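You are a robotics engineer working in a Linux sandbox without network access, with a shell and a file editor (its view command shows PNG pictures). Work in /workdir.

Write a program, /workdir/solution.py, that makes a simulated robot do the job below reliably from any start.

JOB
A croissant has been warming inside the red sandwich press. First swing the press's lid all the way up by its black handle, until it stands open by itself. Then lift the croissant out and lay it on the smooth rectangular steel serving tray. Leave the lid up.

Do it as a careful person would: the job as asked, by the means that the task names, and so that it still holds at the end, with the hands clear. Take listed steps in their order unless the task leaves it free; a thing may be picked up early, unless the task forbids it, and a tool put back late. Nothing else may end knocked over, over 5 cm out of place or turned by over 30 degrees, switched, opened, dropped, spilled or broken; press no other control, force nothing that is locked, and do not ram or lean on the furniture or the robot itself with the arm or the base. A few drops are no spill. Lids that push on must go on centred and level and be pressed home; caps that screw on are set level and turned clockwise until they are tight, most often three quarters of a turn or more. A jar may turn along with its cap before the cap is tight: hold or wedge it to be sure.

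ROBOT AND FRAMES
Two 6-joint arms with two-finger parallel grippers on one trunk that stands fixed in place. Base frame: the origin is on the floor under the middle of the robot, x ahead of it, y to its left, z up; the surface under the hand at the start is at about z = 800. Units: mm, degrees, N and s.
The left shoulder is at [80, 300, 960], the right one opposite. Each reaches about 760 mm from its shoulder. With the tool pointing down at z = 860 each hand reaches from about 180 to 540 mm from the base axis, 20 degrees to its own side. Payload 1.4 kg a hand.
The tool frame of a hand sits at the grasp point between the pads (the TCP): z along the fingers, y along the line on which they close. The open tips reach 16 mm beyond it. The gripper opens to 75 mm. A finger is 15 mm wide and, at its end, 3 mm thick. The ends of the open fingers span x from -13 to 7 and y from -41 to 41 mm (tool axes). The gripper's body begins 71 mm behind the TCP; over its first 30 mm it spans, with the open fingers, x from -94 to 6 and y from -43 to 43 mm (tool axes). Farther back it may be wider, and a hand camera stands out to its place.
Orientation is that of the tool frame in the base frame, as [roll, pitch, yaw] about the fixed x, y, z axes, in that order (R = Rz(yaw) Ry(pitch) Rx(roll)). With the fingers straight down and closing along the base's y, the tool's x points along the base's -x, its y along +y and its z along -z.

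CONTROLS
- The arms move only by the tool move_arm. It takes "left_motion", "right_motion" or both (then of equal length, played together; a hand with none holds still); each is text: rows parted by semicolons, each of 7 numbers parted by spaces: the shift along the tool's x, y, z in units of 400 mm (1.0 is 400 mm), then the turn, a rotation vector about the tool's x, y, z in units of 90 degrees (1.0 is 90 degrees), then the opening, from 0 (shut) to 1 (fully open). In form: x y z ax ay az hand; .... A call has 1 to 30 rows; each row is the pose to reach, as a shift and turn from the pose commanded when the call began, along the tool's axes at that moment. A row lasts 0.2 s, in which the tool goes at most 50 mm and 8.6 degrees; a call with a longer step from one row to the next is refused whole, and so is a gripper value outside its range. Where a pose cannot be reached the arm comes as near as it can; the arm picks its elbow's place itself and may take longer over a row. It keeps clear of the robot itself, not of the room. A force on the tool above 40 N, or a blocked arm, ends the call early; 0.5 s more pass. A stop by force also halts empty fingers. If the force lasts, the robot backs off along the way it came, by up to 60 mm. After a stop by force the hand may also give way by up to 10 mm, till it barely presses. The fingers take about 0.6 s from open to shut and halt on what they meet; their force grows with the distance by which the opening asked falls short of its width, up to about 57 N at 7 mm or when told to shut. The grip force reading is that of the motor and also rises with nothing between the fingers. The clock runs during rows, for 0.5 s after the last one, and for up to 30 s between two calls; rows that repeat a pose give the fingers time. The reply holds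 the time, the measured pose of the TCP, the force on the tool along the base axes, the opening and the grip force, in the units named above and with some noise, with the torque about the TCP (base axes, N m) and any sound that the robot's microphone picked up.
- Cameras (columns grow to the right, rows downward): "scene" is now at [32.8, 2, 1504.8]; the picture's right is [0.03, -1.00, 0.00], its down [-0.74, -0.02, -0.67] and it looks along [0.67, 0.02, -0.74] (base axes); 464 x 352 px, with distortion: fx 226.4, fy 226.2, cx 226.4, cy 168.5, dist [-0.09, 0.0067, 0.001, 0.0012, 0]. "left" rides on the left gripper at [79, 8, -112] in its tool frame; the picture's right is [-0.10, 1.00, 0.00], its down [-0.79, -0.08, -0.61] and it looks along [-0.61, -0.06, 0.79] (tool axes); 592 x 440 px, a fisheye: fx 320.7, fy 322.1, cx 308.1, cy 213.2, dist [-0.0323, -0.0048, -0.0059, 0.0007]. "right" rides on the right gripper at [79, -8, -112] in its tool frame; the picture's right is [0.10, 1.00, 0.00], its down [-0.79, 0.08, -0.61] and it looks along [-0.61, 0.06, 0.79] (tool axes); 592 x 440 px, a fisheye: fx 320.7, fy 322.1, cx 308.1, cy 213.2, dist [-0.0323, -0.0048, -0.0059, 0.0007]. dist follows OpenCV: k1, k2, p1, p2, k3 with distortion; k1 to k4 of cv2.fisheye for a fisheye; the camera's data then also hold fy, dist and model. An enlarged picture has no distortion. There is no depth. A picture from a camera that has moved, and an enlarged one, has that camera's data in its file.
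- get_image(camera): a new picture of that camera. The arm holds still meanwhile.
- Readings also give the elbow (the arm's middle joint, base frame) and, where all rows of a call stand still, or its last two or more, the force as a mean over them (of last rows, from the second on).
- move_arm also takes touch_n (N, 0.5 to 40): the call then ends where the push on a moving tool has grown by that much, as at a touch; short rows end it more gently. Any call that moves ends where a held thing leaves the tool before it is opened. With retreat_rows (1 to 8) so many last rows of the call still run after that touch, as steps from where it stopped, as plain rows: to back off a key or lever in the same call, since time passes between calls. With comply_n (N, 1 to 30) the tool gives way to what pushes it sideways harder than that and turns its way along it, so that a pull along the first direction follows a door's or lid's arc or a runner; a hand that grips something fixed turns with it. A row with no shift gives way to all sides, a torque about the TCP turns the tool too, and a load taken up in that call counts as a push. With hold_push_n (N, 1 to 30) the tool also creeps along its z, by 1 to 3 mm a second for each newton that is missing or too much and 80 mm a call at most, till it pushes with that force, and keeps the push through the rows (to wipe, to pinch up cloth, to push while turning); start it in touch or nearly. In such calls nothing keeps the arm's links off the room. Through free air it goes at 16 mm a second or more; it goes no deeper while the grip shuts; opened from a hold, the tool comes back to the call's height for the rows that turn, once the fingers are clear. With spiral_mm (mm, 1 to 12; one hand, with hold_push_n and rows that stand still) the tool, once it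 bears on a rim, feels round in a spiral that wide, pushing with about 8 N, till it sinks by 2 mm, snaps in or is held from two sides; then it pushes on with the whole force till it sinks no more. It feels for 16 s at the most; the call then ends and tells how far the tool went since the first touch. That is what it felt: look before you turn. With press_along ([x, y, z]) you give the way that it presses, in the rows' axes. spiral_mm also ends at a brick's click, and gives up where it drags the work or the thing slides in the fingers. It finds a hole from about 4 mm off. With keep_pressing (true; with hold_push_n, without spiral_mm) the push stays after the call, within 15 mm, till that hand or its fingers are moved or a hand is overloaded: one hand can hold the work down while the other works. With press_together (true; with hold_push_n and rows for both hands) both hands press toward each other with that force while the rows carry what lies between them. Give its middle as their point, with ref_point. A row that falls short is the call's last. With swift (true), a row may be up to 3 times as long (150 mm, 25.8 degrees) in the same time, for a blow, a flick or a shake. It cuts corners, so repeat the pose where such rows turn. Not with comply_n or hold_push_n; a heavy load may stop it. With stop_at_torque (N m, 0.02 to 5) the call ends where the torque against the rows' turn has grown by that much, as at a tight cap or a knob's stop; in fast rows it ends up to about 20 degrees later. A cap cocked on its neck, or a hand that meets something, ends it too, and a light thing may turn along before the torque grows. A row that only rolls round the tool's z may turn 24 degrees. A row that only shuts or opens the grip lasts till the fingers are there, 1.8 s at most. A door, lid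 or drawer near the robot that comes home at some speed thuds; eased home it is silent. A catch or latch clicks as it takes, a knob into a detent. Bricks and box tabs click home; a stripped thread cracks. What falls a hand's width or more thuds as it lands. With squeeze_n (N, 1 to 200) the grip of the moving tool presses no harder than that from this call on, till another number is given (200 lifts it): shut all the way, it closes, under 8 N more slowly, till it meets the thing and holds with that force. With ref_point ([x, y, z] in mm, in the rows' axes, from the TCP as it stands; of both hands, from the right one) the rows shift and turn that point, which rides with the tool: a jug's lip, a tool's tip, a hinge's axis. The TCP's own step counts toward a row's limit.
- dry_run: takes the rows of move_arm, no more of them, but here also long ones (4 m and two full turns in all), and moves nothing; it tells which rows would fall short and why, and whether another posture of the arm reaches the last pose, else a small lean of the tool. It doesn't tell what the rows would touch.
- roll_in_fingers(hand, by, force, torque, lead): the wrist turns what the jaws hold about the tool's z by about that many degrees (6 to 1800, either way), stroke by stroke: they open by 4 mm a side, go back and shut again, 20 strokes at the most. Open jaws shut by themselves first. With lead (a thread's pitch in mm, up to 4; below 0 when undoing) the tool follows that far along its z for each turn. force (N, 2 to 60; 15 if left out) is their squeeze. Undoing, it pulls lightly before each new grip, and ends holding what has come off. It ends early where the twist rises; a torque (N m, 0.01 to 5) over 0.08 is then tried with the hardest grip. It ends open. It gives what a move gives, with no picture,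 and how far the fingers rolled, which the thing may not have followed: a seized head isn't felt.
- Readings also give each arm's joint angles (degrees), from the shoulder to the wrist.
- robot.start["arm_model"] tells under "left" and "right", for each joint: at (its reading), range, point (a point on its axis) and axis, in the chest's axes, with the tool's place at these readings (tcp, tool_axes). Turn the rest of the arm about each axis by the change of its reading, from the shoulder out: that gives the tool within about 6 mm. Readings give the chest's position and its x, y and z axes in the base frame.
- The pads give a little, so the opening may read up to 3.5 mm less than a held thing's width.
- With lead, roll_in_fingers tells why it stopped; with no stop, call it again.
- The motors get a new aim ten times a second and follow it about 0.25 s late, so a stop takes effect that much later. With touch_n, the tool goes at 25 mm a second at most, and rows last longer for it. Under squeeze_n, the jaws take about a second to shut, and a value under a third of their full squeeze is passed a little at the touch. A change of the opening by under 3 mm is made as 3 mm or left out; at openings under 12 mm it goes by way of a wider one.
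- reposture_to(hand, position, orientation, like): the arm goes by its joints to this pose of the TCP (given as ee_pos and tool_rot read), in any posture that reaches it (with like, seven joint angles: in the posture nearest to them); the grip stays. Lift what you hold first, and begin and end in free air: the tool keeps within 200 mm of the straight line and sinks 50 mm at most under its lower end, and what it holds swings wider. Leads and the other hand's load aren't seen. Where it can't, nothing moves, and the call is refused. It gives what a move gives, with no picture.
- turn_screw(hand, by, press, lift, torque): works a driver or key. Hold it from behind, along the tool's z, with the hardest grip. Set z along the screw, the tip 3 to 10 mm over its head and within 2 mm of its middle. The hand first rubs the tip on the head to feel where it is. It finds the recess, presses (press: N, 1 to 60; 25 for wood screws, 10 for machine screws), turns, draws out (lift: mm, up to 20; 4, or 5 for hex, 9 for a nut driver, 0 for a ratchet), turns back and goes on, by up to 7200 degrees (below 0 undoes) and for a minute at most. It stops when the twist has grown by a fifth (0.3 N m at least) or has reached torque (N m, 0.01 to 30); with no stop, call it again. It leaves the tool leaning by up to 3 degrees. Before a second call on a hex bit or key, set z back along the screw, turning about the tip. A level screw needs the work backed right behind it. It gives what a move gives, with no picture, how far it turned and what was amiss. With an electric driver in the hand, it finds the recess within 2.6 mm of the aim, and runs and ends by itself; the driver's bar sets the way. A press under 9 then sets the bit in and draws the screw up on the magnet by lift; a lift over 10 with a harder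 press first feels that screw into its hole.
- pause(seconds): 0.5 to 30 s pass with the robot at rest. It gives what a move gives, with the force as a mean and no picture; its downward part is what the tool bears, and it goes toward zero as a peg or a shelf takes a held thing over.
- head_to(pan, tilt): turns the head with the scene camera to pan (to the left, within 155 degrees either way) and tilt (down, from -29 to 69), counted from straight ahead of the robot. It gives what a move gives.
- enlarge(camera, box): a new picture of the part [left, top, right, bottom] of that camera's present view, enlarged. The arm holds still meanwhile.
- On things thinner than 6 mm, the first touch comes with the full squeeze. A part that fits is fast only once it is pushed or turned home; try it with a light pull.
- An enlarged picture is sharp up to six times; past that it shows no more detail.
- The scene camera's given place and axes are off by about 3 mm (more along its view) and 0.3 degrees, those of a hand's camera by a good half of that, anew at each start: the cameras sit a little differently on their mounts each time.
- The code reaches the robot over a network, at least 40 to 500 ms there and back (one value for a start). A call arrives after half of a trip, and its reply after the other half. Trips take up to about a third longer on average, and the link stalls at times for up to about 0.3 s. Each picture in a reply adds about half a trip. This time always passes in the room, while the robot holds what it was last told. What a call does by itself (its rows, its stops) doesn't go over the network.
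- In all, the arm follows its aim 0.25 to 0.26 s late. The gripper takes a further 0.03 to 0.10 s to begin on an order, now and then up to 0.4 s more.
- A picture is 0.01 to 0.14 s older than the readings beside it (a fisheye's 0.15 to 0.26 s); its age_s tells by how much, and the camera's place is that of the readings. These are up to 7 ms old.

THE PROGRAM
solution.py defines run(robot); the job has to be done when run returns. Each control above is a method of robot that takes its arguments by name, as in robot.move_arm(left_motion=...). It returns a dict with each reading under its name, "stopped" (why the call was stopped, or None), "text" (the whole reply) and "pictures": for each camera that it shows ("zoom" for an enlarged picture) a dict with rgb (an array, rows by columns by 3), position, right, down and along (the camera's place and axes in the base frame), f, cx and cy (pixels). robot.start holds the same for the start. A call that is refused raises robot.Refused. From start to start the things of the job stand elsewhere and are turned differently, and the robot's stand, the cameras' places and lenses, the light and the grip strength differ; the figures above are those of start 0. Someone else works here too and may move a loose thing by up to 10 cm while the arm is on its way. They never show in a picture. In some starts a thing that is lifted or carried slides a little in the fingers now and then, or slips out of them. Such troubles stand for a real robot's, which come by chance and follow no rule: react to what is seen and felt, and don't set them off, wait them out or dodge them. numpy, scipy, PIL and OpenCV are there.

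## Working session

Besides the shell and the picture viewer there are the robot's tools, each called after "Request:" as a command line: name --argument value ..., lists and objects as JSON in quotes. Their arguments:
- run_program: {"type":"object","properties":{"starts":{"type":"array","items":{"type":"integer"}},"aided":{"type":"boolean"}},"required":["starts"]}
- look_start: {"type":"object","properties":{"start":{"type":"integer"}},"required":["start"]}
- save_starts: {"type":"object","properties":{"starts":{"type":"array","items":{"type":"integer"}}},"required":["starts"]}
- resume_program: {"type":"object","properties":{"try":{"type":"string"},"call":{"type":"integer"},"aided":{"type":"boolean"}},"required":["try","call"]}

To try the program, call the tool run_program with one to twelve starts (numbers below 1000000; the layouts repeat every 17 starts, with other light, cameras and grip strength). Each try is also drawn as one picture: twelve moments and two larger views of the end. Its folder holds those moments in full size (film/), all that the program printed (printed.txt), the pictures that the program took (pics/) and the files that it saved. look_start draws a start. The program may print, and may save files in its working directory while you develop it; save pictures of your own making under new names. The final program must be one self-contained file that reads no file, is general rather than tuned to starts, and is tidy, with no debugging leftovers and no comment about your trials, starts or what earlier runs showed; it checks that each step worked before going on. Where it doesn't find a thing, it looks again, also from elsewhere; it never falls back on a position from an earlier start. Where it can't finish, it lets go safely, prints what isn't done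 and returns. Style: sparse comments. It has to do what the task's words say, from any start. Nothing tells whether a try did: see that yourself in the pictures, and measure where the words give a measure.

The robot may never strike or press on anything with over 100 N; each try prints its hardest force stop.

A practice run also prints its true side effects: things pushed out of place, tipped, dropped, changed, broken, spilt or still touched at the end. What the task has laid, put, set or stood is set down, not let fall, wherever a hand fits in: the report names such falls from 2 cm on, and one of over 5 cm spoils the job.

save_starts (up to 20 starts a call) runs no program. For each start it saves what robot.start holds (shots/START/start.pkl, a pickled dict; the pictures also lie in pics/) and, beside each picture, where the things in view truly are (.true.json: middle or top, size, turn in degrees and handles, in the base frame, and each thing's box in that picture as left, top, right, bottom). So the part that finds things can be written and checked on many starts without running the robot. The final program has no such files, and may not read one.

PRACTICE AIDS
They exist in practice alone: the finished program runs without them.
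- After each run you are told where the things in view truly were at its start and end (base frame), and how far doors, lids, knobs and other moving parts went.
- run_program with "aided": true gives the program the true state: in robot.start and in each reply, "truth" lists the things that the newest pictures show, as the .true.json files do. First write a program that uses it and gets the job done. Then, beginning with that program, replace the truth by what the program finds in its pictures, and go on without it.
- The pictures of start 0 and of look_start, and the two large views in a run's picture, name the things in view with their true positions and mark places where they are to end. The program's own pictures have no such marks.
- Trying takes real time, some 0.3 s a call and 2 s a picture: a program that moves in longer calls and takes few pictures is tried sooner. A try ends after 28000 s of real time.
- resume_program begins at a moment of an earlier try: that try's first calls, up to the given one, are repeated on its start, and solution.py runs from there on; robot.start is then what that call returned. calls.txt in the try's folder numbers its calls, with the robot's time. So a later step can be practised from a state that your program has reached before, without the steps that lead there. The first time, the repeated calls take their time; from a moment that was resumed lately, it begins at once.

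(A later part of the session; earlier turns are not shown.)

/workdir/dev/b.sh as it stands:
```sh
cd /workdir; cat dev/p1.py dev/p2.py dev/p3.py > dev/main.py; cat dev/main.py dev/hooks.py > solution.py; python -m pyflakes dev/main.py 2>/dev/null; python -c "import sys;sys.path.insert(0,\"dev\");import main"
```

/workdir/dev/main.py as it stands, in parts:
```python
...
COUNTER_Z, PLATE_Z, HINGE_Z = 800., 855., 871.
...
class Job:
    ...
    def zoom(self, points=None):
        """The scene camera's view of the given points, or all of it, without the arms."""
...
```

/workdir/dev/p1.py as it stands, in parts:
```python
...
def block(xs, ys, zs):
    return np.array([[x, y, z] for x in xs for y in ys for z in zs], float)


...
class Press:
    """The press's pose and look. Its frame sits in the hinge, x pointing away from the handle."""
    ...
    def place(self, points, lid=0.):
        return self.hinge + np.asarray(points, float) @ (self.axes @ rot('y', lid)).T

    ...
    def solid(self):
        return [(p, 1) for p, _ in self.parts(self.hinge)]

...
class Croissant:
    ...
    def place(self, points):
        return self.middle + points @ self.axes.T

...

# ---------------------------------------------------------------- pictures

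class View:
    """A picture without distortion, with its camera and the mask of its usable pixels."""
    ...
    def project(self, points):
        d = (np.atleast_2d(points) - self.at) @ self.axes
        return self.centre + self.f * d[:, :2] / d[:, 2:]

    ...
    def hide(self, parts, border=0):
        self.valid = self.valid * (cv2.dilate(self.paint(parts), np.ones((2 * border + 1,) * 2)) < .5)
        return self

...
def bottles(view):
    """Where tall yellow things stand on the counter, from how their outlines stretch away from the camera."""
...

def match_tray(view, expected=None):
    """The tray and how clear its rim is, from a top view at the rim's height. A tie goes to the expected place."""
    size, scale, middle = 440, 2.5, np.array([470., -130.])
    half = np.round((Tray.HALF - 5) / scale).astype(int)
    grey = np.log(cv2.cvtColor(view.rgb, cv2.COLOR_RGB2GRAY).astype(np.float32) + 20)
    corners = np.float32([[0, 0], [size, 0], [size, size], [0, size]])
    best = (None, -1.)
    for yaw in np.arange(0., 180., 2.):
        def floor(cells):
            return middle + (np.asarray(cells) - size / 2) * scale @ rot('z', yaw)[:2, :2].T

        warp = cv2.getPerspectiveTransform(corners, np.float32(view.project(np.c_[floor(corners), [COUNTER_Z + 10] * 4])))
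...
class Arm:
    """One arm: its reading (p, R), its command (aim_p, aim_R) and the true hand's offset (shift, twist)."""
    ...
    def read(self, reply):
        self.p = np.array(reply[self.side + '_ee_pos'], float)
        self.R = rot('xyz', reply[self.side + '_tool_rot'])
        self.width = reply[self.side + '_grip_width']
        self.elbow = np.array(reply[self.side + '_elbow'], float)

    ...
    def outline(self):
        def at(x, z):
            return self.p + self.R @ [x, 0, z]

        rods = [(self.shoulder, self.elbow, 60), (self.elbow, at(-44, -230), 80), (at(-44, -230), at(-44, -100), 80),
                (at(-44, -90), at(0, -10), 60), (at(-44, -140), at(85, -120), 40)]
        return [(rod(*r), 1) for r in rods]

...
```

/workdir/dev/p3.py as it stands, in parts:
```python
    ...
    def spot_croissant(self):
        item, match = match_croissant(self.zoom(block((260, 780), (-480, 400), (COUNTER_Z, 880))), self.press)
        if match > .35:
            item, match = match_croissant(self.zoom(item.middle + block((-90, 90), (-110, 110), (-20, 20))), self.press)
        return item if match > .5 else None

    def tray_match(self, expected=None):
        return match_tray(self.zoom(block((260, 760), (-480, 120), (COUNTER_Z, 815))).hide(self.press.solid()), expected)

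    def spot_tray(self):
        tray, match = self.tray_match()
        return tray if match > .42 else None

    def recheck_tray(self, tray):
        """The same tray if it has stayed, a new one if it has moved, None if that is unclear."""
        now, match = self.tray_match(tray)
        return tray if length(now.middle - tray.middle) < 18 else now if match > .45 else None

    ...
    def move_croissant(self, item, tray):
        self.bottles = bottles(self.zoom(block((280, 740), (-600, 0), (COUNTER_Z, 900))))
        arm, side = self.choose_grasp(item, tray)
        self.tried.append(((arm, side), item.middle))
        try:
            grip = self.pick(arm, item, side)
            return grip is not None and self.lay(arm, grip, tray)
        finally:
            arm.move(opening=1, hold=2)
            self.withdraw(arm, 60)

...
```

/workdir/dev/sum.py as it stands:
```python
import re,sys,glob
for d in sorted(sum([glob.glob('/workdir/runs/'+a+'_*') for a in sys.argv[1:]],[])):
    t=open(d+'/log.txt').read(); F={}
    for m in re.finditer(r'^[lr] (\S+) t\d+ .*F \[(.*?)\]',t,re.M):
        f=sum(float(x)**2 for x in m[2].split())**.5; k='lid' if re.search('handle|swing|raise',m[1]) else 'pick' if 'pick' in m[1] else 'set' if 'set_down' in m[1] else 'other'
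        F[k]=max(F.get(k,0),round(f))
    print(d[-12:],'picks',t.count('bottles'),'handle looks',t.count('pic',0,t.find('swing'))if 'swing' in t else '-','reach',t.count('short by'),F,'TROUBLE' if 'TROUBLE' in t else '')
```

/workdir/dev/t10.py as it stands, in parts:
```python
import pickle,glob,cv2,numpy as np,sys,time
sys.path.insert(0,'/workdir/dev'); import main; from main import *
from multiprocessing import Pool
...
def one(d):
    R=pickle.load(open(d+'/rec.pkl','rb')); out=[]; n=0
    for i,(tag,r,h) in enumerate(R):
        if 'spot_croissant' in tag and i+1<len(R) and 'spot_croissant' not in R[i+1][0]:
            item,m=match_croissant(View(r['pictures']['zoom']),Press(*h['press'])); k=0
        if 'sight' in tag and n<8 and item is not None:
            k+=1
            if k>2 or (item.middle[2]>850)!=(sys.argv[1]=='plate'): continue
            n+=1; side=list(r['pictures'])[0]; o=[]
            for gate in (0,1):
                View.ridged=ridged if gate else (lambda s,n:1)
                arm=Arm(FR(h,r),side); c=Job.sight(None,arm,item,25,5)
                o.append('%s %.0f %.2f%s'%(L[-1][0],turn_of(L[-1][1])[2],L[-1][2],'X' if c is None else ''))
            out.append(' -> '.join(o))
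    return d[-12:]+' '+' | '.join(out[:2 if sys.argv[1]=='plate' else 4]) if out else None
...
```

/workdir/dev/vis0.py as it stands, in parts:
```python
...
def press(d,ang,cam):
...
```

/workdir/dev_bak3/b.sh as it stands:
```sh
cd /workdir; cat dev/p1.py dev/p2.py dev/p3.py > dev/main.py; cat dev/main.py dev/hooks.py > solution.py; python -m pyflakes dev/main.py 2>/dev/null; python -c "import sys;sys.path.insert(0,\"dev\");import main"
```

Request:
run_program --starts '[64,65,66,67,68,69,70,71,72,73,74,75]' --aided true

```text
start 64: the program ran to its end; ended at 128 s after 81 calls; force stops 0; side effects: none; picture: runs/020_start64/film.png
truly, at the start (base frame, mm): sandwich press plate middle [545.0, 190.0, 903.0], turned to 4.3 degrees (shut 0.0, open 100.0); wholemeal croissant middle [517.0, 190.0, 869.0]; serving tray middle [450.0, -157.0, 807.0], turned 57.0 degrees; ham and cheese sandwich middle [340.0, 430.0, 815.0]; syrup bottle middle [470.0, -370.0, 920.0], turned -180.0 degrees; sandwich press switch middle [429.0, 80.0, 828.0], turned to -7.0 degrees (shut -7.0, open 7.0); sandwich press middle [566.0, 190.0, 834.0], turned -90.0 degrees; cream key middle [565.0, 565.0, 1085.0], slid to -0.0 (shut 0.0, open 4.0)
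truly, at the end (base frame, mm): sandwich press plate middle [729.0, 190.0, 1006.0], turned to 100.0 degrees (shut 0.0, open 100.0); wholemeal croissant middle [401.0, -116.0, 820.0]; serving tray middle [450.0, -157.0, 807.0], turned 57.0 degrees; ham and cheese sandwich middle [340.0, 430.0, 815.0]; syrup bottle middle [470.0, -370.0, 920.0], turned -180.0 degrees; sandwich press switch middle [429.0, 80.0, 828.0], turned to -7.0 degrees (shut -7.0, open 7.0); sandwich press middle [566.0, 190.0, 834.0], turned -90.0 degrees; cream key middle [565.0, 565.0, 1085.0], slid to -0.0 (shut 0.0, open 4.0)
truly, parts that move: sandwich press plate turns from 0 (shut) to 100 (open) degrees: 4.3 at the start, 4.3 to 100 on the way, 100 at the end; sandwich press switch turns from -7 (shut) to 7 (open) degrees: -7 at the start, -7 to -7 on the way, -7 at the end; cream key slides from 0 (shut) to 4 (open) mm: -0 at the start, -0 to -0 on the way, -0 at the end; cream well lid turns from 0 (shut) to 88 (open) degrees: -0 at the start, -0 to -0 on the way, -0 at the end
Done: the lid stands open and the croissant lies on the tray.

start 65: the program ran to its end; ended at 125 s after 87 calls; force stops 0; side effects: none; picture: runs/020_start65/film.png
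truly, at the start (base frame, mm): sandwich press plate middle [545.0, 190.0, 903.0], turned to 4.3 degrees (shut 0.0, open 100.0); wholemeal croissant middle [517.0, 190.0, 869.0]; serving tray middle [422.0, -140.0, 807.0], turned 160.0 degrees; ham and cheese sandwich middle [340.0, 430.0, 815.0]; syrup bottle middle [470.0, -370.0, 920.0], turned -180.0 degrees; sandwich press switch middle [429.0, 80.0, 828.0], turned to -7.0 degrees (shut -7.0, open 7.0); sandwich press middle [566.0, 190.0, 834.0], turned -90.0 degrees; cream key middle [565.0, 565.0, 1085.0], slid to -0.0 (shut 0.0, open 4.0)
truly, at the end (base frame, mm): sandwich press plate middle [729.0, 190.0, 1006.0], turned to 100.0 degrees (shut 0.0, open 100.0); wholemeal croissant middle [427.0, -112.0, 820.0]; serving tray middle [416.0, -139.0, 807.0], turned 160.0 degrees; ham and cheese sandwich middle [340.0, 430.0, 815.0]; syrup bottle middle [470.0, -370.0, 920.0], turned -180.0 degrees; sandwich press switch middle [429.0, 80.0, 828.0], turned to -7.0 degrees (shut -7.0, open 7.0); sandwich press middle [566.0, 190.0, 834.0], turned -90.0 degrees; cream key middle [565.0, 565.0, 1085.0], slid to -0.0 (shut 0.0, open 4.0)
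truly, parts that move: sandwich press plate turns from 0 (shut) to 100 (open) degrees: 4.3 at the start, 4 to 100 on the way, 100 at the end; sandwich press switch turns from -7 (shut) to 7 (open) degrees: -7 at the start, -7 to -7 on the way, -7 at the end; cream key slides from 0 (shut) to 4 (open) mm: -0 at the start, -0 to -0 on the way, -0 at the end; cream well lid turns from 0 (shut) to 88 (open) degrees: -0 at the start, -0 to -0 on the way, -0 at the end
Done: the lid stands open and the croissant lies on the tray.

start 66: the program ran to its end; ended at 101 s after 78 calls; force stops 0; side effects: none; picture: runs/020_start66/film.png
truly, at the start (base frame, mm): sandwich press plate middle [545.0, 190.0, 903.0], turned to 4.3 degrees (shut 0.0, open 100.0); wholemeal croissant middle [517.0, 190.0, 869.0]; serving tray middle [406.0, -153.0, 807.0], turned 124.0 degrees; ham and cheese sandwich middle [340.0, 430.0, 815.0]; syrup bottle middle [470.0, -370.0, 920.0], turned -180.0 degrees; sandwich press switch middle [429.0, 80.0, 828.0], turned to -7.0 degrees (shut -7.0, open 7.0); sandwich press middle [566.0, 190.0, 834.0], turned -90.0 degrees; cream key middle [565.0, 565.0, 1085.0], slid to -0.0 (shut 0.0, open 4.0)
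truly, at the end (base frame, mm): sandwich press plate middle [729.0, 190.0, 1006.0], turned to 100.0 degrees (shut 0.0, open 100.0); wholemeal croissant middle [399.0, -147.0, 820.0]; serving tray middle [397.0, -149.0, 807.0], turned 125.0 degrees; ham and cheese sandwich middle [340.0, 430.0, 815.0]; syrup bottle middle [470.0, -370.0, 920.0], turned -180.0 degrees; sandwich press switch middle [429.0, 80.0, 828.0], turned to -7.0 degrees (shut -7.0, open 7.0); sandwich press middle [566.0, 190.0, 834.0], turned -90.0 degrees; cream key middle [565.0, 565.0, 1085.0], slid to -0.0 (shut 0.0, open 4.0)
truly, parts that move: sandwich press plate turns from 0 (shut) to 100 (open) degrees: 4.3 at the start, 4.3 to 100 on the way, 100 at the end; sandwich press switch turns from -7 (shut) to 7 (open) degrees: -7 at the start, -7 to -7 on the way, -7 at the end; cream key slides from 0 (shut) to 4 (open) mm: -0 at the start, -0 to -0 on the way, -0 at the end; cream well lid turns from 0 (shut) to 88 (open) degrees: -0 at the start, -0 to -0 on the way, -0 at the end
Done: the lid stands open and the croissant lies on the tray.

start 67: the program ran to its end; ended at 141 s after 114 calls; force stops 0; side effects: none; picture: runs/020_start67/film.png
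truly, at the start (base frame, mm): sandwich press plate middle [545.0, 140.0, 903.0], turned to 4.3 degrees (shut 0.0, open 100.0); serving tray middle [389.0, -146.0, 807.0], turned -97.0 degrees; ham and cheese sandwich middle [340.0, 380.0, 815.0]; syrup bottle middle [470.0, -420.0, 920.0], turned -180.0 degrees; sandwich press switch middle [429.0, 30.0, 828.0], turned to -7.0 degrees (shut -7.0, open 7.0); sandwich press middle [566.0, 140.0, 834.0], turned -90.0 degrees; cream key middle [565.0, 515.0, 1085.0], slid to -0.0 (shut 0.0, open 4.0); power switch of the cream whipper middle [559.0, 645.0, 1000.0], turned to 90.0 degrees (shut 0.0, open 90.0); highball middle [742.0, -320.0, 1145.0], turned -105.0 degrees
truly, at the end (base frame, mm): sandwich press plate middle [729.0, 140.0, 1006.0], turned to 100.0 degrees (shut 0.0, open 100.0); wholemeal croissant middle [388.0, -131.0, 819.0]; serving tray middle [390.0, -151.0, 807.0], turned -97.0 degrees; ham and cheese sandwich middle [340.0, 380.0, 815.0]; syrup bottle middle [470.0, -420.0, 920.0], turned -180.0 degrees; cream key middle [565.0, 515.0, 1085.0], slid to -0.0 (shut 0.0, open 4.0); sandwich press switch middle [429.0, 30.0, 828.0], turned to -7.0 degrees (shut -7.0, open 7.0); power switch of the cream whipper middle [559.0, 645.0, 1000.0], turned to 90.0 degrees (shut 0.0, open 90.0); sandwich press middle [566.0, 140.0, 834.0], turned -90.0 degrees
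truly, parts that move: sandwich press plate turns from 0 (shut) to 100 (open) degrees: 4.3 at the start, 3.8 to 100 on the way, 100 at the end; sandwich press switch turns from -7 (shut) to 7 (open) degrees: -7 at the start, -7 to -7 on the way, -7 at the end; cream key slides from 0 (shut) to 4 (open) mm: -0 at the start, -0 to -0 on the way, -0 at the end; power switch of the cream whipper turns from 0 (shut) to 90 (open) degrees: 90 at the start, 90 to 90 on the way, 90 at the end; cream well lid turns from 0 (shut) to 88 (open) degrees: -0 at the start, -0 to -0 on the way, -0 at the end; water cupboard door turns from 0 (shut) to 95 (open) degrees: 0 at the start, 0 to 0 on the way, 0 at the end
Done: the lid stands open and the croissant lies on the tray.

start 68: the program ran to its end; ended at 102 s after 80 calls; force stops 0; side effects: none; picture: runs/020_start68/film.png
truly, at the start (base frame, mm): sandwich press plate middle [545.0, 140.0, 903.0], turned to 4.3 degrees (shut 0.0, open 100.0); serving tray middle [503.0, -198.0, 807.0], turned -142.0 degrees; ham and cheese sandwich middle [340.0, 380.0, 815.0]; syrup bottle middle [470.0, -420.0, 920.0], turned -180.0 degrees; sandwich press switch middle [429.0, 30.0, 828.0], turned to -7.0 degrees (shut -7.0, open 7.0); sandwich press middle [566.0, 140.0, 834.0], turned -90.0 degrees; cream key middle [565.0, 515.0, 1085.0], slid to -0.0 (shut 0.0, open 4.0); power switch of the cream whipper middle [559.0, 645.0, 1000.0], turned to 90.0 degrees (shut 0.0, open 90.0); highball middle [742.0, -320.0, 1145.0], turned -105.0 degrees
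truly, at the end (base frame, mm): sandwich press plate middle [729.0, 140.0, 1006.0], turned to 100.0 degrees (shut 0.0, open 100.0); wholemeal croissant middle [467.0, -163.0, 820.0]; serving tray middle [503.0, -198.0, 807.0], turned -142.0 degrees; ham and cheese sandwich middle [340.0, 380.0, 815.0]; syrup bottle middle [470.0, -420.0, 920.0], turned -180.0 degrees; cream key middle [565.0, 515.0, 1085.0], slid to -0.0 (shut 0.0, open 4.0); sandwich press switch middle [429.0, 30.0, 828.0], turned to -7.0 degrees (shut -7.0, open 7.0); power switch of the cream whipper middle [559.0, 645.0, 1000.0], turned to 90.0 degrees (shut 0.0, open 90.0); sandwich press middle [566.0, 140.0, 834.0], turned -90.0 degrees
truly, parts that move: sandwich press plate turns from 0 (shut) to 100 (open) degrees: 4.3 at the start, 4.2 to 100 on the way, 100 at the end; sandwich press switch turns from -7 (shut) to 7 (open) degrees: -7 at the start, -7 to -7 on the way, -7 at the end; cream key slides from 0 (shut) to 4 (open) mm: -0 at the start, -0 to -0 on the way, -0 at the end; power switch of the cream whipper turns from 0 (shut) to 90 (open) degrees: 90 at the start, 90 to 90 on the way, 90 at the end; cream well lid turns from 0 (shut) to 88 (open) degrees: -0 at the start, -0 to -0 on the way, -0 at the end
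Done: the lid stands open and the croissant lies on the tray.

start 69: the program ran to its end; ended at 112 s after 78 calls; force stops 0; side effects: none; picture: runs/020_start69/film.png
truly, at the start (base frame, mm): sandwich press plate middle [545.0, 190.0, 903.0], turned to 4.3 degrees (shut 0.0, open 100.0); wholemeal croissant middle [517.0, 190.0, 869.0]; serving tray middle [448.0, -176.0, 807.0], turned 175.0 degrees; ham and cheese sandwich middle [340.0, 430.0, 815.0]; syrup bottle middle [470.0, -370.0, 920.0], turned -180.0 degrees; sandwich press switch middle [429.0, 80.0, 828.0], turned to -7.0 degrees (shut -7.0, open 7.0); sandwich press middle [566.0, 190.0, 834.0], turned -90.0 degrees; cream key middle [565.0, 565.0, 1085.0], slid to -0.0 (shut 0.0, open 4.0)
truly, at the end (base frame, mm): sandwich press plate middle [729.0, 190.0, 1006.0], turned to 100.0 degrees (shut 0.0, open 100.0); wholemeal croissant middle [469.0, -161.0, 820.0]; serving tray middle [445.0, -177.0, 807.0], turned 175.0 degrees; ham and cheese sandwich middle [340.0, 430.0, 815.0]; syrup bottle middle [470.0, -370.0, 920.0], turned -180.0 degrees; sandwich press switch middle [429.0, 80.0, 828.0], turned to -7.0 degrees (shut -7.0, open 7.0); sandwich press middle [566.0, 190.0, 834.0], turned -90.0 degrees; cream key middle [565.0, 565.0, 1085.0], slid to -0.0 (shut 0.0, open 4.0)
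truly, parts that move: sandwich press plate turns from 0 (shut) to 100 (open) degrees: 4.3 at the start, 4.2 to 100 on the way, 100 at the end; sandwich press switch turns from -7 (shut) to 7 (open) degrees: -7 at the start, -7 to -7 on the way, -7 at the end; cream key slides from 0 (shut) to 4 (open) mm: -0 at the start, -0 to -0 on the way, -0 at the end; cream well lid turns from 0 (shut) to 88 (open) degrees: -0 at the start, -0 to -0 on the way, -0 at the end
Done: the lid stands open and the croissant lies on the tray.

start 70: the program ran to its end; ended at 103 s after 80 calls; force stops 0; side effects: none; picture: runs/020_start70/film.png
truly, at the start (base frame, mm): sandwich press plate middle [595.0, 190.0, 903.0], turned to 4.3 degrees (shut 0.0, open 100.0); wholemeal croissant middle [567.0, 190.0, 869.0]; serving tray middle [455.0, -155.0, 807.0], turned 116.0 degrees; ham and cheese sandwich middle [390.0, 430.0, 815.0]; syrup bottle middle [520.0, -370.0, 920.0], turned -180.0 degrees; sandwich press switch middle [479.0, 80.0, 828.0], turned to -7.0 degrees (shut -7.0, open 7.0); sandwich press middle [616.0, 190.0, 834.0], turned -90.0 degrees
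truly, at the end (base frame, mm): sandwich press plate middle [780.0, 190.0, 1006.0], turned to 100.0 degrees (shut 0.0, open 100.0); wholemeal croissant middle [451.0, -162.0, 820.0]; serving tray middle [454.0, -155.0, 807.0], turned 117.0 degrees; ham and cheese sandwich middle [390.0, 430.0, 815.0]; syrup bottle middle [520.0, -370.0, 920.0], turned -180.0 degrees; sandwich press switch middle [479.0, 81.0, 828.0], turned to -7.0 degrees (shut -7.0, open 7.0); sandwich press middle [616.0, 190.0, 834.0], turned -90.0 degrees
truly, parts that move: sandwich press plate turns from 0 (shut) to 100 (open) degrees: 4.3 at the start, 4.2 to 100 on the way, 100 at the end; sandwich press switch turns from -7 (shut) to 7 (open) degrees: -7 at the start, -7 to -7 on the way, -7 at the end; cream key slides from 0 (shut) to 4 (open) mm: -0 at the start, -0 to -0 on the way, -0 at the end; power switch of the cream whipper turns from 0 (shut) to 90 (open) degrees: 90 at the start, 90 to 90 on the way, 90 at the end; cream well lid turns from 0 (shut) to 88 (open) degrees: -0 at the start, -0 to -0 on the way, -0 at the end
Done: the lid stands open and the croissant lies on the tray.

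start 71: the program ran to its end; ended at 157 s after 119 calls; force stops 0; side effects: none; picture: runs/020_start71/film.png
truly, at the start (base frame, mm): sandwich press plate middle [595.0, 190.0, 903.0], turned to 4.3 degrees (shut 0.0, open 100.0); wholemeal croissant middle [567.0, 190.0, 869.0]; serving tray middle [497.0, -148.0, 807.0], turned -169.0 degrees; ham and cheese sandwich middle [390.0, 430.0, 815.0]; syrup bottle middle [520.0, -370.0, 920.0], turned -180.0 degrees; sandwich press switch middle [479.0, 80.0, 828.0], turned to -7.0 degrees (shut -7.0, open 7.0); sandwich press middle [616.0, 190.0, 834.0], turned -90.0 degrees
truly, at the end (base frame, mm): sandwich press plate middle [780.0, 190.0, 1006.0], turned to 100.0 degrees (shut 0.0, open 100.0); wholemeal croissant middle [501.0, -145.0, 820.0]; serving tray middle [490.0, -144.0, 807.0], turned -167.0 degrees; ham and cheese sandwich middle [390.0, 430.0, 815.0]; syrup bottle middle [520.0, -370.0, 920.0], turned -180.0 degrees; sandwich press switch middle [479.0, 81.0, 828.0], turned to -7.0 degrees (shut -7.0, open 7.0); sandwich press middle [617.0, 190.0, 834.0], turned -90.0 degrees; cream key middle [615.0, 565.0, 1085.0], slid to -0.0 (shut 0.0, open 4.0)
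truly, parts that move: sandwich press plate turns from 0 (shut) to 100 (open) degrees: 4.3 at the start, 4.3 to 100 on the way, 100 at the end; sandwich press switch turns from -7 (shut) to 7 (open) degrees: -7 at the start, -7 to -7 on the way, -7 at the end; cream key slides from 0 (shut) to 4 (open) mm: -0 at the start, -0 to -0 on the way, -0 at the end; cream well lid turns from 0 (shut) to 88 (open) degrees: -0 at the start, -0 to -0 on the way, -0 at the end; water cupboard door turns from 0 (shut) to 95 (open) degrees: 0 at the start, 0 to 0 on the way, 0 at the end
Done: the lid stands open and the croissant lies on the tray.

start 72: the program ran to its end; ended at 132 s after 82 calls; force stops 0; side effects: none; picture: runs/020_start72/film.png
truly, at the start (base frame, mm): sandwich press plate middle [595.0, 190.0, 903.0], turned to 4.3 degrees (shut 0.0, open 100.0); wholemeal croissant middle [567.0, 190.0, 869.0]; serving tray middle [539.0, -157.0, 807.0], turned -81.0 degrees; ham and cheese sandwich middle [390.0, 430.0, 815.0]; syrup bottle middle [520.0, -370.0, 920.0], turned -180.0 degrees; sandwich press switch middle [479.0, 80.0, 828.0], turned to -7.0 degrees (shut -7.0, open 7.0); sandwich press middle [616.0, 190.0, 834.0], turned -90.0 degrees
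truly, at the end (base frame, mm): sandwich press plate middle [779.0, 190.0, 1006.0], turned to 100.0 degrees (shut 0.0, open 100.0); wholemeal croissant middle [530.0, -156.0, 820.0]; serving tray middle [539.0, -156.0, 807.0], turned -81.0 degrees; ham and cheese sandwich middle [390.0, 430.0, 815.0]; syrup bottle middle [520.0, -370.0, 920.0], turned -180.0 degrees; sandwich press switch middle [479.0, 80.0, 828.0], turned to -7.0 degrees (shut -7.0, open 7.0); sandwich press middle [616.0, 190.0, 834.0], turned -90.0 degrees; cream key middle [615.0, 565.0, 1085.0], slid to -0.0 (shut 0.0, open 4.0)
truly, parts that move: sandwich press plate turns from 0 (shut) to 100 (open) degrees: 4.3 at the start, 4.3 to 100 on the way, 100 at the end; sandwich press switch turns from -7 (shut) to 7 (open) degrees: -7 at the start, -7 to -7 on the way, -7 at the end; cream key slides from 0 (shut) to 4 (open) mm: -0 at the start, -0 to -0 on the way, -0 at the end; cream well lid turns from 0 (shut) to 88 (open) degrees: -0 at the start, -0 to -0 on the way, -0 at the end
Done: the lid stands open and the croissant lies on the tray.

start 73: the program ran to its end; ended at 109 s after 86 calls; force stops 0; side effects: none; picture: runs/020_start73/film.png
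truly, at the start (base frame, mm): sandwich press plate middle [545.0, 90.0, 903.0], turned to 4.3 degrees (shut 0.0, open 100.0); serving tray middle [442.0, -222.0, 807.0], turned -99.0 degrees; ham and cheese sandwich middle [340.0, 330.0, 815.0]; syrup bottle middle [470.0, -470.0, 920.0], turned -180.0 degrees; sandwich press switch middle [429.0, -20.0, 828.0], turned to -7.0 degrees (shut -7.0, open 7.0); sandwich press middle [566.0, 90.0, 834.0], turned -90.0 degrees; cream key middle [565.0, 465.0, 1085.0], slid to -0.0 (shut 0.0, open 4.0); power switch of the cream whipper middle [559.0, 595.0, 1000.0], turned to 90.0 degrees (shut 0.0, open 90.0); highball middle [742.0, -370.0, 1145.0], turned -105.0 degrees
truly, at the end (base frame, mm): sandwich press plate middle [729.0, 90.0, 1006.0], turned to 100.0 degrees (shut 0.0, open 100.0); wholemeal croissant middle [465.0, -207.0, 820.0]; serving tray middle [442.0, -224.0, 807.0], turned -99.0 degrees; ham and cheese sandwich middle [340.0, 330.0, 815.0]; syrup bottle middle [470.0, -470.0, 920.0], turned -180.0 degrees; cream key middle [565.0, 465.0, 1085.0], slid to -0.0 (shut 0.0, open 4.0); power switch of the cream whipper middle [559.0, 595.0, 1000.0], turned to 90.0 degrees (shut 0.0, open 90.0)
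truly, parts that move: sandwich press plate turns from 0 (shut) to 100 (open) degrees: 4.3 at the start, 4.3 to 100 on the way, 100 at the end; sandwich press switch turns from -7 (shut) to 7 (open) degrees: -7 at the start, -7 to -7 on the way, -7 at the end; cream key slides from 0 (shut) to 4 (open) mm: -0 at the start, -0 to -0 on the way, -0 at the end; power switch of the cream whipper turns from 0 (shut) to 90 (open) degrees: 90 at the start, 90 to 90 on the way, 90 at the end; cream well lid turns from 0 (shut) to 88 (open) degrees: -0 at the start, -0 to -0 on the way, -0 at the end
Done: the lid stands open and the croissant lies on the tray.

start 74: the program ran to its end; ended at 110 s after 81 calls; force stops 0; side effects: none; picture: runs/020_start74/film.png
truly, at the start (base frame, mm): sandwich press plate middle [545.0, 190.0, 903.0], turned to 4.3 degrees (shut 0.0, open 100.0); wholemeal croissant middle [517.0, 190.0, 869.0]; serving tray middle [507.0, -168.0, 807.0], turned 94.0 degrees; ham and cheese sandwich middle [340.0, 430.0, 815.0]; syrup bottle middle [470.0, -370.0, 920.0], turned -180.0 degrees; sandwich press switch middle [429.0, 80.0, 828.0], turned to -7.0 degrees (shut -7.0, open 7.0); sandwich press middle [566.0, 190.0, 834.0], turned -90.0 degrees; cream key middle [565.0, 565.0, 1085.0], slid to -0.0 (shut 0.0, open 4.0)
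truly, at the end (base frame, mm): sandwich press plate middle [729.0, 190.0, 1006.0], turned to 100.0 degrees (shut 0.0, open 100.0); wholemeal croissant middle [484.0, -160.0, 820.0]; serving tray middle [507.0, -165.0, 807.0], turned 93.0 degrees; ham and cheese sandwich middle [340.0, 430.0, 815.0]; syrup bottle middle [470.0, -370.0, 920.0], turned -180.0 degrees; sandwich press switch middle [429.0, 80.0, 828.0], turned to -7.0 degrees (shut -7.0, open 7.0); cream key middle [565.0, 565.0, 1085.0], slid to -0.0 (shut 0.0, open 4.0); sandwich press middle [566.0, 190.0, 834.0], turned -90.0 degrees
truly, parts that move: sandwich press plate turns from 0 (shut) to 100 (open) degrees: 4.3 at the start, 4.3 to 100 on the way, 100 at the end; sandwich press switch turns from -7 (shut) to 7 (open) degrees: -7 at the start, -7 to -7 on the way, -7 at the end; cream key slides from 0 (shut) to 4 (open) mm: -0 at the start, -0 to -0 on the way, -0 at the end; power switch of the cream whipper turns from 0 (shut) to 90 (open) degrees: 90 at the start, 90 to 90 on the way, 90 at the end; cream well lid turns from 0 (shut) to 88 (open) degrees: -0 at the start, -0 to -0 on the way, -0 at the end
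Done: the lid stands open and the croissant lies on the tray.

start 75: the program ran to its end; ended at 150 s after 119 calls; force stops 0; side effects: none; picture: runs/020_start75/film.png
truly, at the start (base frame, mm): sandwich press plate middle [595.0, 140.0, 903.0], turned to 4.3 degrees (shut 0.0, open 100.0); wholemeal croissant middle [567.0, 140.0, 869.0]; serving tray middle [405.0, -181.0, 807.0], turned 1.0 degrees; ham and cheese sandwich middle [390.0, 380.0, 815.0]; syrup bottle middle [520.0, -420.0, 920.0], turned -180.0 degrees; sandwich press switch middle [479.0, 30.0, 828.0], turned to -7.0 degrees (shut -7.0, open 7.0); sandwich press middle [616.0, 140.0, 834.0], turned -90.0 degrees; cream key middle [615.0, 515.0, 1085.0], slid to -0.0 (shut 0.0, open 4.0)
truly, at the end (base frame, mm): sandwich press plate middle [779.0, 140.0, 1006.0], turned to 100.0 degrees (shut 0.0, open 100.0); wholemeal croissant middle [414.0, -177.0, 819.0]; serving tray middle [398.0, -176.0, 807.0], turned 1.0 degrees; ham and cheese sandwich middle [390.0, 380.0, 815.0]; syrup bottle middle [520.0, -420.0, 920.0], turned -180.0 degrees; cream key middle [615.0, 515.0, 1085.0], slid to -0.0 (shut 0.0, open 4.0); sandwich press switch middle [479.0, 30.0, 828.0], turned to -7.0 degrees (shut -7.0, open 7.0)
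truly, parts that move: sandwich press plate turns from 0 (shut) to 100 (open) degrees: 4.3 at the start, 4.3 to 100 on the way, 100 at the end; sandwich press switch turns from -7 (shut) to 7 (open) degrees: -7 at the start, -7 to -7 on the way, -7 at the end; cream key slides from 0 (shut) to 4 (open) mm: -0 at the start, -0 to -0 on the way, -0 at the end; cream well lid turns from 0 (shut) to 88 (open) degrees: -0 at the start, -0 to -0 on the way, -0 at the end; water cupboard door turns from 0 (shut) to 95 (open) degrees: 0 at the start, 0 to 0 on the way, 0 at the end
Done: the lid stands open and the croissant lies on the tray.
```

```bash
cd /workdir; python dev/sum.py 020; for s in 64 68 72; do echo $s; grep -E "match_tray|plan_lay|carry.travel|holds_croissant" runs/020_start$s/log.txt | tail -9 | cut -c1-150; done; for s in 65 69 73; do echo $s;  grep -A1 -E "pick.sight" runs/020_start$s/log.txt | grep match_hand | cut -c1-150; done
```

```text
/020_start64 picks 1 handle looks 8 reach 0 {'other': 11, 'lid': 13, 'pick': 12, 'set': 13} 
/020_start65 picks 2 handle looks 8 reach 1 {'other': 11, 'lid': 12, 'pick': 14, 'set': 16} 
/020_start66 picks 1 handle looks 9 reach 0 {'other': 5, 'lid': 14, 'pick': 12, 'set': 13} 
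/020_start67 picks 2 handle looks 8 reach 0 {'other': 5, 'lid': 15, 'pick': 13, 'set': 9} 
/020_start68 picks 1 handle looks 8 reach 0 {'other': 15, 'lid': 13, 'pick': 12, 'set': 12} 
/020_start69 picks 1 handle looks 8 reach 0 {'other': 12, 'lid': 13, 'pick': 13, 'set': 13} 
/020_start70 picks 1 handle looks 9 reach 0 {'other': 18, 'lid': 16, 'pick': 15, 'set': 10} 
/020_start71 picks 2 handle looks 6 reach 0 {'other': 5, 'lid': 16, 'pick': 13, 'set': 10} 
/020_start72 picks 1 handle looks 6 reach 0 {'other': 14, 'lid': 15, 'pick': 15, 'set': 11} 
/020_start73 picks 1 handle looks 8 reach 0 {'other': 12, 'lid': 15, 'pick': 13, 'set': 5} 
/020_start74 picks 1 handle looks 9 reach 0 {'other': 13, 'lid': 15, 'pick': 11, 'set': 13} 
/020_start75 picks 2 handle looks 8 reach 0 {'other': 9, 'lid': 16, 'pick': 14, 'set': 9} 
64
    match_tray [ 444.3 -145.8] 56.0 0.44
l carry.travel t98 p [519.7 192.6 903.5] lead [ 0.5 -0.   0.7] [-0.5  0.2  0.4] F [-10.   1.  -3.] w 36.3 sl 29  
    match_tray [ 444.8 -146.7] 58.0 0.74
    plan_lay left 424 [ 402.6 -118.8  825.6] [ -7.  -17.9 -98.1] [-58.5 -78.9  18.6]
l carry.travel t103 p [ 405.5 -120.   859.9] lead [-1.6 -0.4 -3.8] [ 0.3  0.4 -0.3] F [-2.  2. -1.] w 36.3 sl 8  
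  pic 24 g.holds_croissant ('croissant', [403.0, -118.0, 851.0], '')
    holds_croissant left True
    match_tray [ 445.1 -153.1] 60.0 0.56
    match_tray [ 452.5 -151.4] 56.0 0.73
68
  pic 21 g.holds_croissant ('croissant', [469.0, -126.0, 851.0], '')
    holds_croissant left True
    match_tray [ 503.8 -189.7] 40.0 0.52
    plan_lay left 543 [ 462.4 -156.   831.5] [ 12.  -31.6 -94.1] [95.6 29.1  2.5]
l carry.travel t81 p [ 452.2 -153.9  863.6] lead [ 1.1 -3.1  0.5] [-0.4 -0.5 -0.6] F [-9. 12. -2.] w 31.0 sl 10  
  pic 23 g.holds_croissant ('croissant', [460.0, -154.0, 847.0], '')
    holds_croissant left True
    match_tray [ 505.2 -191.3] 38.0 0.59
    match_tray [ 506.3 -196.8] 38.0 0.74
72
    match_tray [ 535.3 -163.7] 98.0 0.32
l carry.travel t97 p [569.1 186.5 911.6] lead [ 1.5  1.9 -2.7] [0.5 0.1 0.4] F [-3.  1.  0.] w 33.5 sl 10  
    match_tray [ 533.9 -146.7] 100.0 0.61
    plan_lay left 611 [ 522.5 -145.9  834.9] [ 22.  -48.2 -84.8] [89.4 44.7 -2.2]
l carry.travel t102 p [ 521.5 -148.9  867. ] lead [ 0.4 -2.5 -3. ] [-0.1 -0.2 -0.3] F [-7.  8. -1.] w 33.5 sl 10  
  pic 22 g.holds_croissant ('croissant', [522.0, -147.0, 857.0], '')
    holds_croissant left True
    match_tray [ 537.  -156.7] 102.0 0.48
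    match_tray [ 533.9 -146.7] 100.0 0.61
65
    match_hand [-31.7 -53.9  86. ] [ -0.1   0.  -15.4] 0.28
    match_hand [-4.1  2.4  3.8] [ 0.  -0.  -2.4] 0.95
    match_hand [-5.1 -1.5  4.5] [ 0.1  0.  -2.9] 0.95
    match_hand [-5.5 -2.1  4.1] [ 0.2  0.1 -3.5] 0.94
69
    match_hand [-37.1 -11.6   5.2] [ 0.   0.1 -1.1] 0.91
    match_hand [-36.1 -17.4   4.1] [ 0.1  0.2 -1.1] 0.9
    match_hand [-36.3 -17.1   3.2] [ 0.1  0.4 -1.4] 0.9
    match_hand [-35.5 -16.2   3.1] [ 0.3  0.6 -1.8] 0.9
73
    match_hand [-23.1  22.6 -10.7] [-0.  -0.  15.7] 0.91
    match_hand [-14.8  30.7 -15.6] [-0.1 -0.1 16.5] 0.93
    match_hand [-14.1  28.6 -16. ] [-0.2 -0.1 16.5] 0.93
    match_hand [-14.3  29.6 -15.4] [-0.2 -0.2 16.5] 0.93
```

View /workdir/runs/020_start75/film.png

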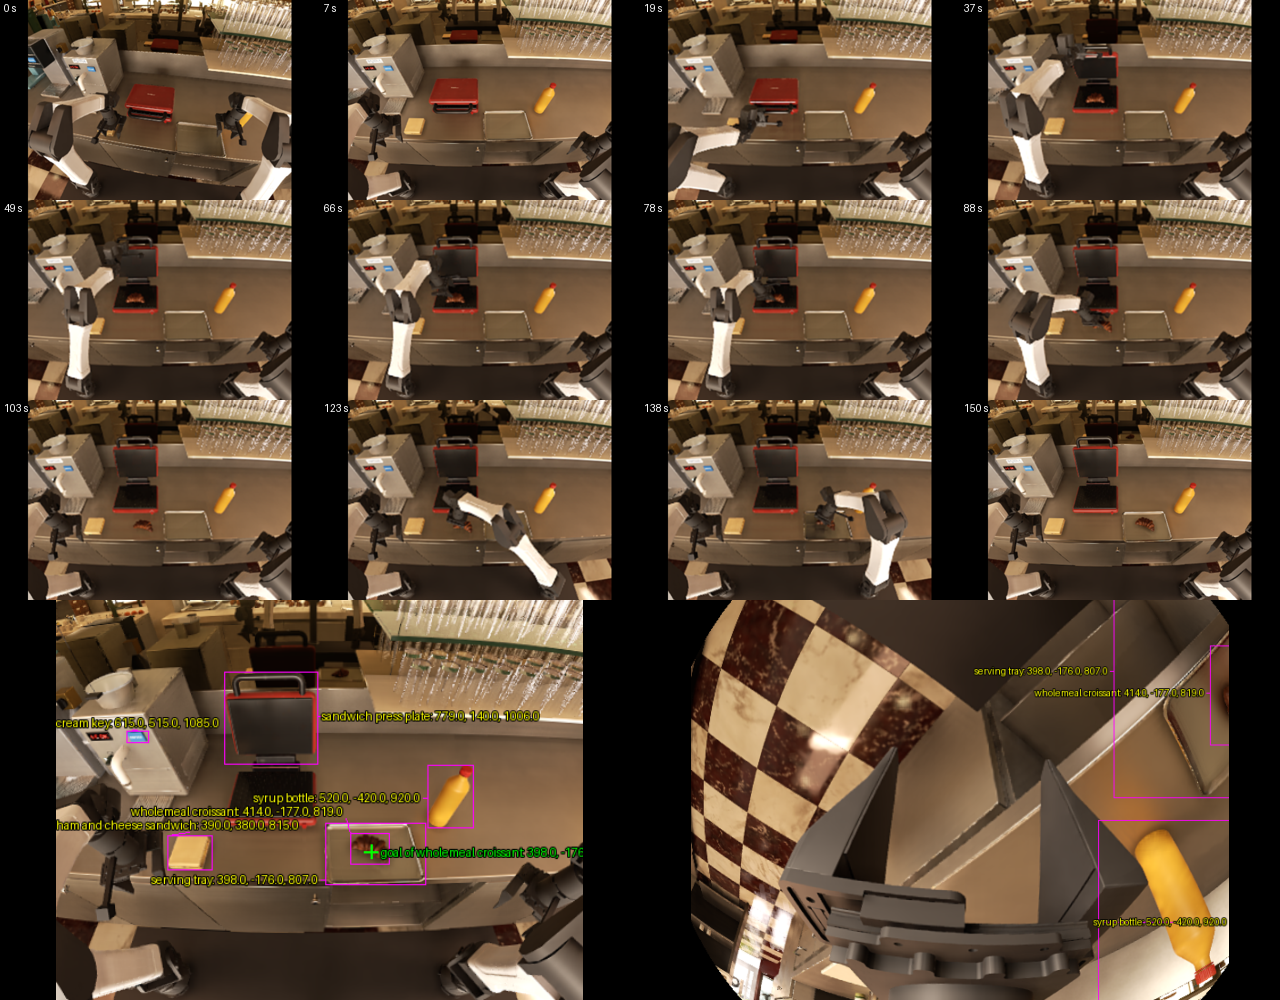

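```bash
cd /workdir; python - <<'EOF'
def sub(f,a,b):
    s=open(f).read(); assert s.count(a)==1,(f,a,s.count(a)); open(f,'w').write(s.replace(a,b))
sub('dev/p1.py','''def match_tray(view, expected=None):
    """The tray and how clear its rim is, from a top view at the rim's height. A tie goes to the expected place."""
    size, scale, middle = 440, 2.5, np.array([470., -130.])
''','''def match_tray(view, middle, expected=None):
    """The tray and how clear its rim is, from a top view around a point. A tie goes to the expected place."""
    size, scale = 440, 2.5
''')
EOF
sh dev/b.sh; cat > dev/t11.py <<'EOF'
import pickle,glob,cv2,numpy as np,sys,time
sys.path.insert(0,'/workdir/dev'); from main import *
from multiprocessing import Pool
cv2.setNumThreads(1)
np.set_printoptions(precision=0,suppress=True,linewidth=200)
class FR:
    def __init__(s,h): s.start=h
def one(d):
    R=pickle.load(open(d+'/rec.pkl','rb')); tag,r,h=R[2]; T={t['name']:t for t in r['truth']}
    arms=[Arm(FR(h),s) for s in('left','right')]; press=Press(*R[4][2]['press'])
    def V(): return View(r['pictures']['zoom']).hide(arms[0].outline()+arms[1].outline())
    b=bottles(V())
    out=[]
    for y in(-180,180):
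        v=V().hide(press.solid()); pts=v.project(np.array([510,y,800])+block((-250,250),(-300,300),(0,15))); lo,hi=pts.min(0).astype(int).clip(0),pts.max(0).astype(int)
        m=np.zeros_like(v.valid); m[lo[1]:hi[1],lo[0]:hi[0]]=1; v.valid=v.valid*m
        t,s=match_tray(v,np.array([510.,y])); out.append('%s %.2f'%(t.middle[:2]-T['serving tray']['centre'][:2],s))
    return '%s %s bottles %s'%(d[-8:],' | '.join(out),[x-T['syrup bottle']['centre'][:2] for x in b] if 'syrup bottle' in T else b)
with Pool(4) as p:
    for l in p.map(one,sorted(sum([glob.glob('/workdir/runs/'+a+'_*') for a in sys.argv[1:]],[]))): print(l.replace('array',''))
EOF
python dev/t11.py 011 019 020
```

```text
_start34 [-3.  3.] 0.75 | [-62.   7.] 0.38 bottles [([-6., -2.]), ([2619., 2063.]), ([1095.,   87.]), ([1121.,  818.]), ([ 839., 1917.])]
_start35 [12. -1.] 0.51 | [17. -2.] 0.41 bottles [([ 5., -7.]), ([1144.,   66.]), ([1184.,  847.])]
_start36 [3. 2.] 0.71 | [ 35. 638.] 0.36 bottles [([ 6., -8.]), ([1258.,   62.]), ([1179.,  838.]), ([2600., 1407.])]
_start37 [ 9. -5.] 0.47 | [12. -4.] 0.41 bottles [([8., 1.]), ([1124.,  815.])]
_start38 [ 8. -1.] 0.61 | [ 8. -1.] 0.45 bottles [([ 8., -2.]), ([1152.,  815.])]
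_start40 [ 2. -2.] 0.66 | [-7. -3.] 0.45 bottles [([ 4., -9.]), ([3020., 2270.]), ([1755., 1581.]), ([1256.,   76.]), ([977., 194.])]
_start41 [ 5. -9.] 0.59 | [2. 1.] 0.44 bottles [([ 9., -8.]), ([1180.,    9.]), ([ 873., 1903.]), ([1122.,  808.])]
_start43 [10.  9.] 0.56 | [10.  8.] 0.43 bottles [([11., -3.]), ([1184.,  837.])]
_start45 [-1.  2.] 0.57 | [-7. -1.] 0.43 bottles [([-2., -4.]), ([ 872., 1949.]), ([1181.,    3.])]
_start46 [-1.  8.] 0.53 | [-2.  2.] 0.40 bottles [([-2., 11.])]
_start47 [2. 2.] 0.72 | [-0.  0.] 0.39 bottles [([2., 0.]), ([1373., 2193.]), ([1137.,   41.]), ([1332., 1511.]), ([1172.,  839.])]
_start48 [ 1. -0.] 0.66 | [ 0. -2.] 0.50 bottles [([-0.,  3.])]
_start51 [8. 0.] 0.76 | [-69. 623.] 0.42 bottles [([ 7., -8.]), ([1123.,   57.]), ([1158.,  825.])]
_start53 [ 7. 10.] 0.71 | [ 81. 869.] 0.36 bottles [([ 3., 12.]), ([1128.,  827.])]
_start55 [12.  5.] 0.55 | [11.  2.] 0.44 bottles [([7., 1.]), ([1213.,  844.])]
_start59 [3. 6.] 0.53 | [3. 4.] 0.45 bottles [([-1., -5.])]
_start60 [-1.  1.] 0.46 | [-0. -1.] 0.43 bottles [([  4., -16.])]
_start61 [ 7. -0.] 0.66 | [9. 0.] 0.36 bottles [([7., 0.])]
_start62 [6. 1.] 0.59 | [5. 5.] 0.41 bottles [([9., 3.]), ([1165.,   27.]), ([ 894., 1951.]), ([1183.,  831.])]
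_start63 [1. 3.] 0.54 | [1. 5.] 0.41 bottles [([-4., -5.]), ([1145.,   61.]), ([1132.,  829.])]
_start64 [-7.  7.] 0.69 | [-0.  0.] 0.39 bottles [([ 8., -8.]), ([1301., 1503.]), ([1227.,   59.]), ([961., 224.]), ([1170.,  828.])]
_start65 [2. 0.] 0.61 | [ 0. -2.] 0.45 bottles [([ 7., -2.]), ([1139.,  827.]), ([1153.,   47.])]
_start66 [3. 2.] 0.72 | [-2. -1.] 0.38 bottles [([ 9., -9.]), ([1168.,   97.]), ([1168.,  836.])]
_start67 [10.  4.] 0.62 | [ 1. 10.] 0.42 bottles [([9., 3.]), ([1125.,   18.]), ([1502., 1586.]), ([1191.,  841.])]
_start68 [6. 4.] 0.72 | [-67. 626.] 0.38 bottles [([7., 0.]), ([1134.,  815.])]
_start69 [10.  1.] 0.50 | [12. -1.] 0.38 bottles [([ 4., -5.]), ([1178.,  832.])]
_start70 [3. 8.] 0.72 | [ 33. 640.] 0.37 bottles [([-2.,  4.]), ([1170.,   66.]), ([2633., 2096.]), ([2339., 1413.]), ([1138.,  845.])]
_start71 [3. 4.] 0.51 | [5. 4.] 0.42 bottles [([ 6., -4.]), ([1231.,   57.]), ([1917., 2660.]), ([1150.,  822.])]
_start72 [-2. -3.] 0.48 | [ 2. -2.] 0.39 bottles [([ 8., -2.]), ([ 891., 1982.])]
_start73 [2. 6.] 0.52 | [ -8. 600.] 0.40 bottles [([-2.,  0.]), ([ 847., 1885.]), ([1169.,  816.])]
_start74 [  0. -10.] 0.56 | [ -2. -10.] 0.42 bottles [([ 11., -25.])]
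_start75 [2. 1.] 0.63 | [-2.  7.] 0.42 bottles [([-2., -5.]), ([2746., 2154.]), ([1163.,   32.]), ([ 849., 1920.]), ([1165.,  845.])]
```

```bash
cd /workdir; grep -h -A1 "spot_tray.tray_match" runs/01[1-9]_*/log.txt runs/020_*/log.txt | grep match_tray | awk '{print $NF}' | sort -n | awk '{a[NR]=$1} END{print NR, a[1],a[2],a[3],a[4],a[5],a[int(NR/10)],a[int(NR/2)]}'; python - <<'EOF'
def sub(f,a,b):
    s=open(f).read(); assert s.count(a)==1,(f,a,s.count(a)); open(f,'w').write(s.replace(a,b))
sub('dev/p3.py','block((260, 780), (-480, 400), (COUNTER_Z, 880))','block((260, 780), (-480, 480), (COUNTER_Z, 880))')
sub('dev/p3.py','''    def tray_match(self, expected=None):
        return match_tray(self.zoom(block((260, 760), (-480, 120), (COUNTER_Z, 815))).hide(self.press.solid()), expected)

    def spot_tray(self):
        tray, match = self.tray_match()
        return tray if match > .42 else None
''','''    def tray_near(self, middle, expected=None):
        view = self.zoom(np.array([*middle, COUNTER_Z]) + block((-250, 250), (-300, 300), (0, 15)))
        return match_tray(view.hide(self.press.solid()), middle, expected)

    def spot_tray(self):
        tray, match = max((self.tray_near(np.array([510., y])) for y in (-180, 180)), key=lambda found: found[1])
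        return tray if match > .44 else None
''')
sub('dev/p3.py','self.tray_match(tray)','self.tray_near(tray.middle[:2], tray)')
sub('dev/p3.py','bottles(self.zoom(block((280, 740), (-600, 0), (COUNTER_Z, 900))))','bottles(self.zoom())')
EOF
sh dev/b.sh; awk 'length>120{print FILENAME": "FNR": "length}' dev/p?.py; python - <<'EOF'
import ast,re
s=open('/workdir/dev/main.py').read(); t=ast.parse(s)
names=[n.name for n in ast.walk(t) if isinstance(n,(ast.FunctionDef,ast.ClassDef))]+[x.id for n in ast.walk(t) if isinstance(n,ast.Assign) for g in n.targets for x in ast.walk(g) if isinstance(x,ast.Name)]+[x.attr for n in ast.walk(t) if isinstance(n,ast.Assign) for g in n.targets for x in ast.walk(g) if isinstance(x,ast.Attribute)]
print([n for n in set(names) if len(re.findall(r'\b'+n+r'\b',s))<2])
EOF
```

```text
160 0.5 0.51 0.51 0.54 0.55 0.59 0.65
dev/p1.py: 157: 122
dev/p1.py: 368: 122
dev/p2.py: 29: 127
dev/p3.py: 73: 128
dev/pv.py: 6: 134
['run']
```

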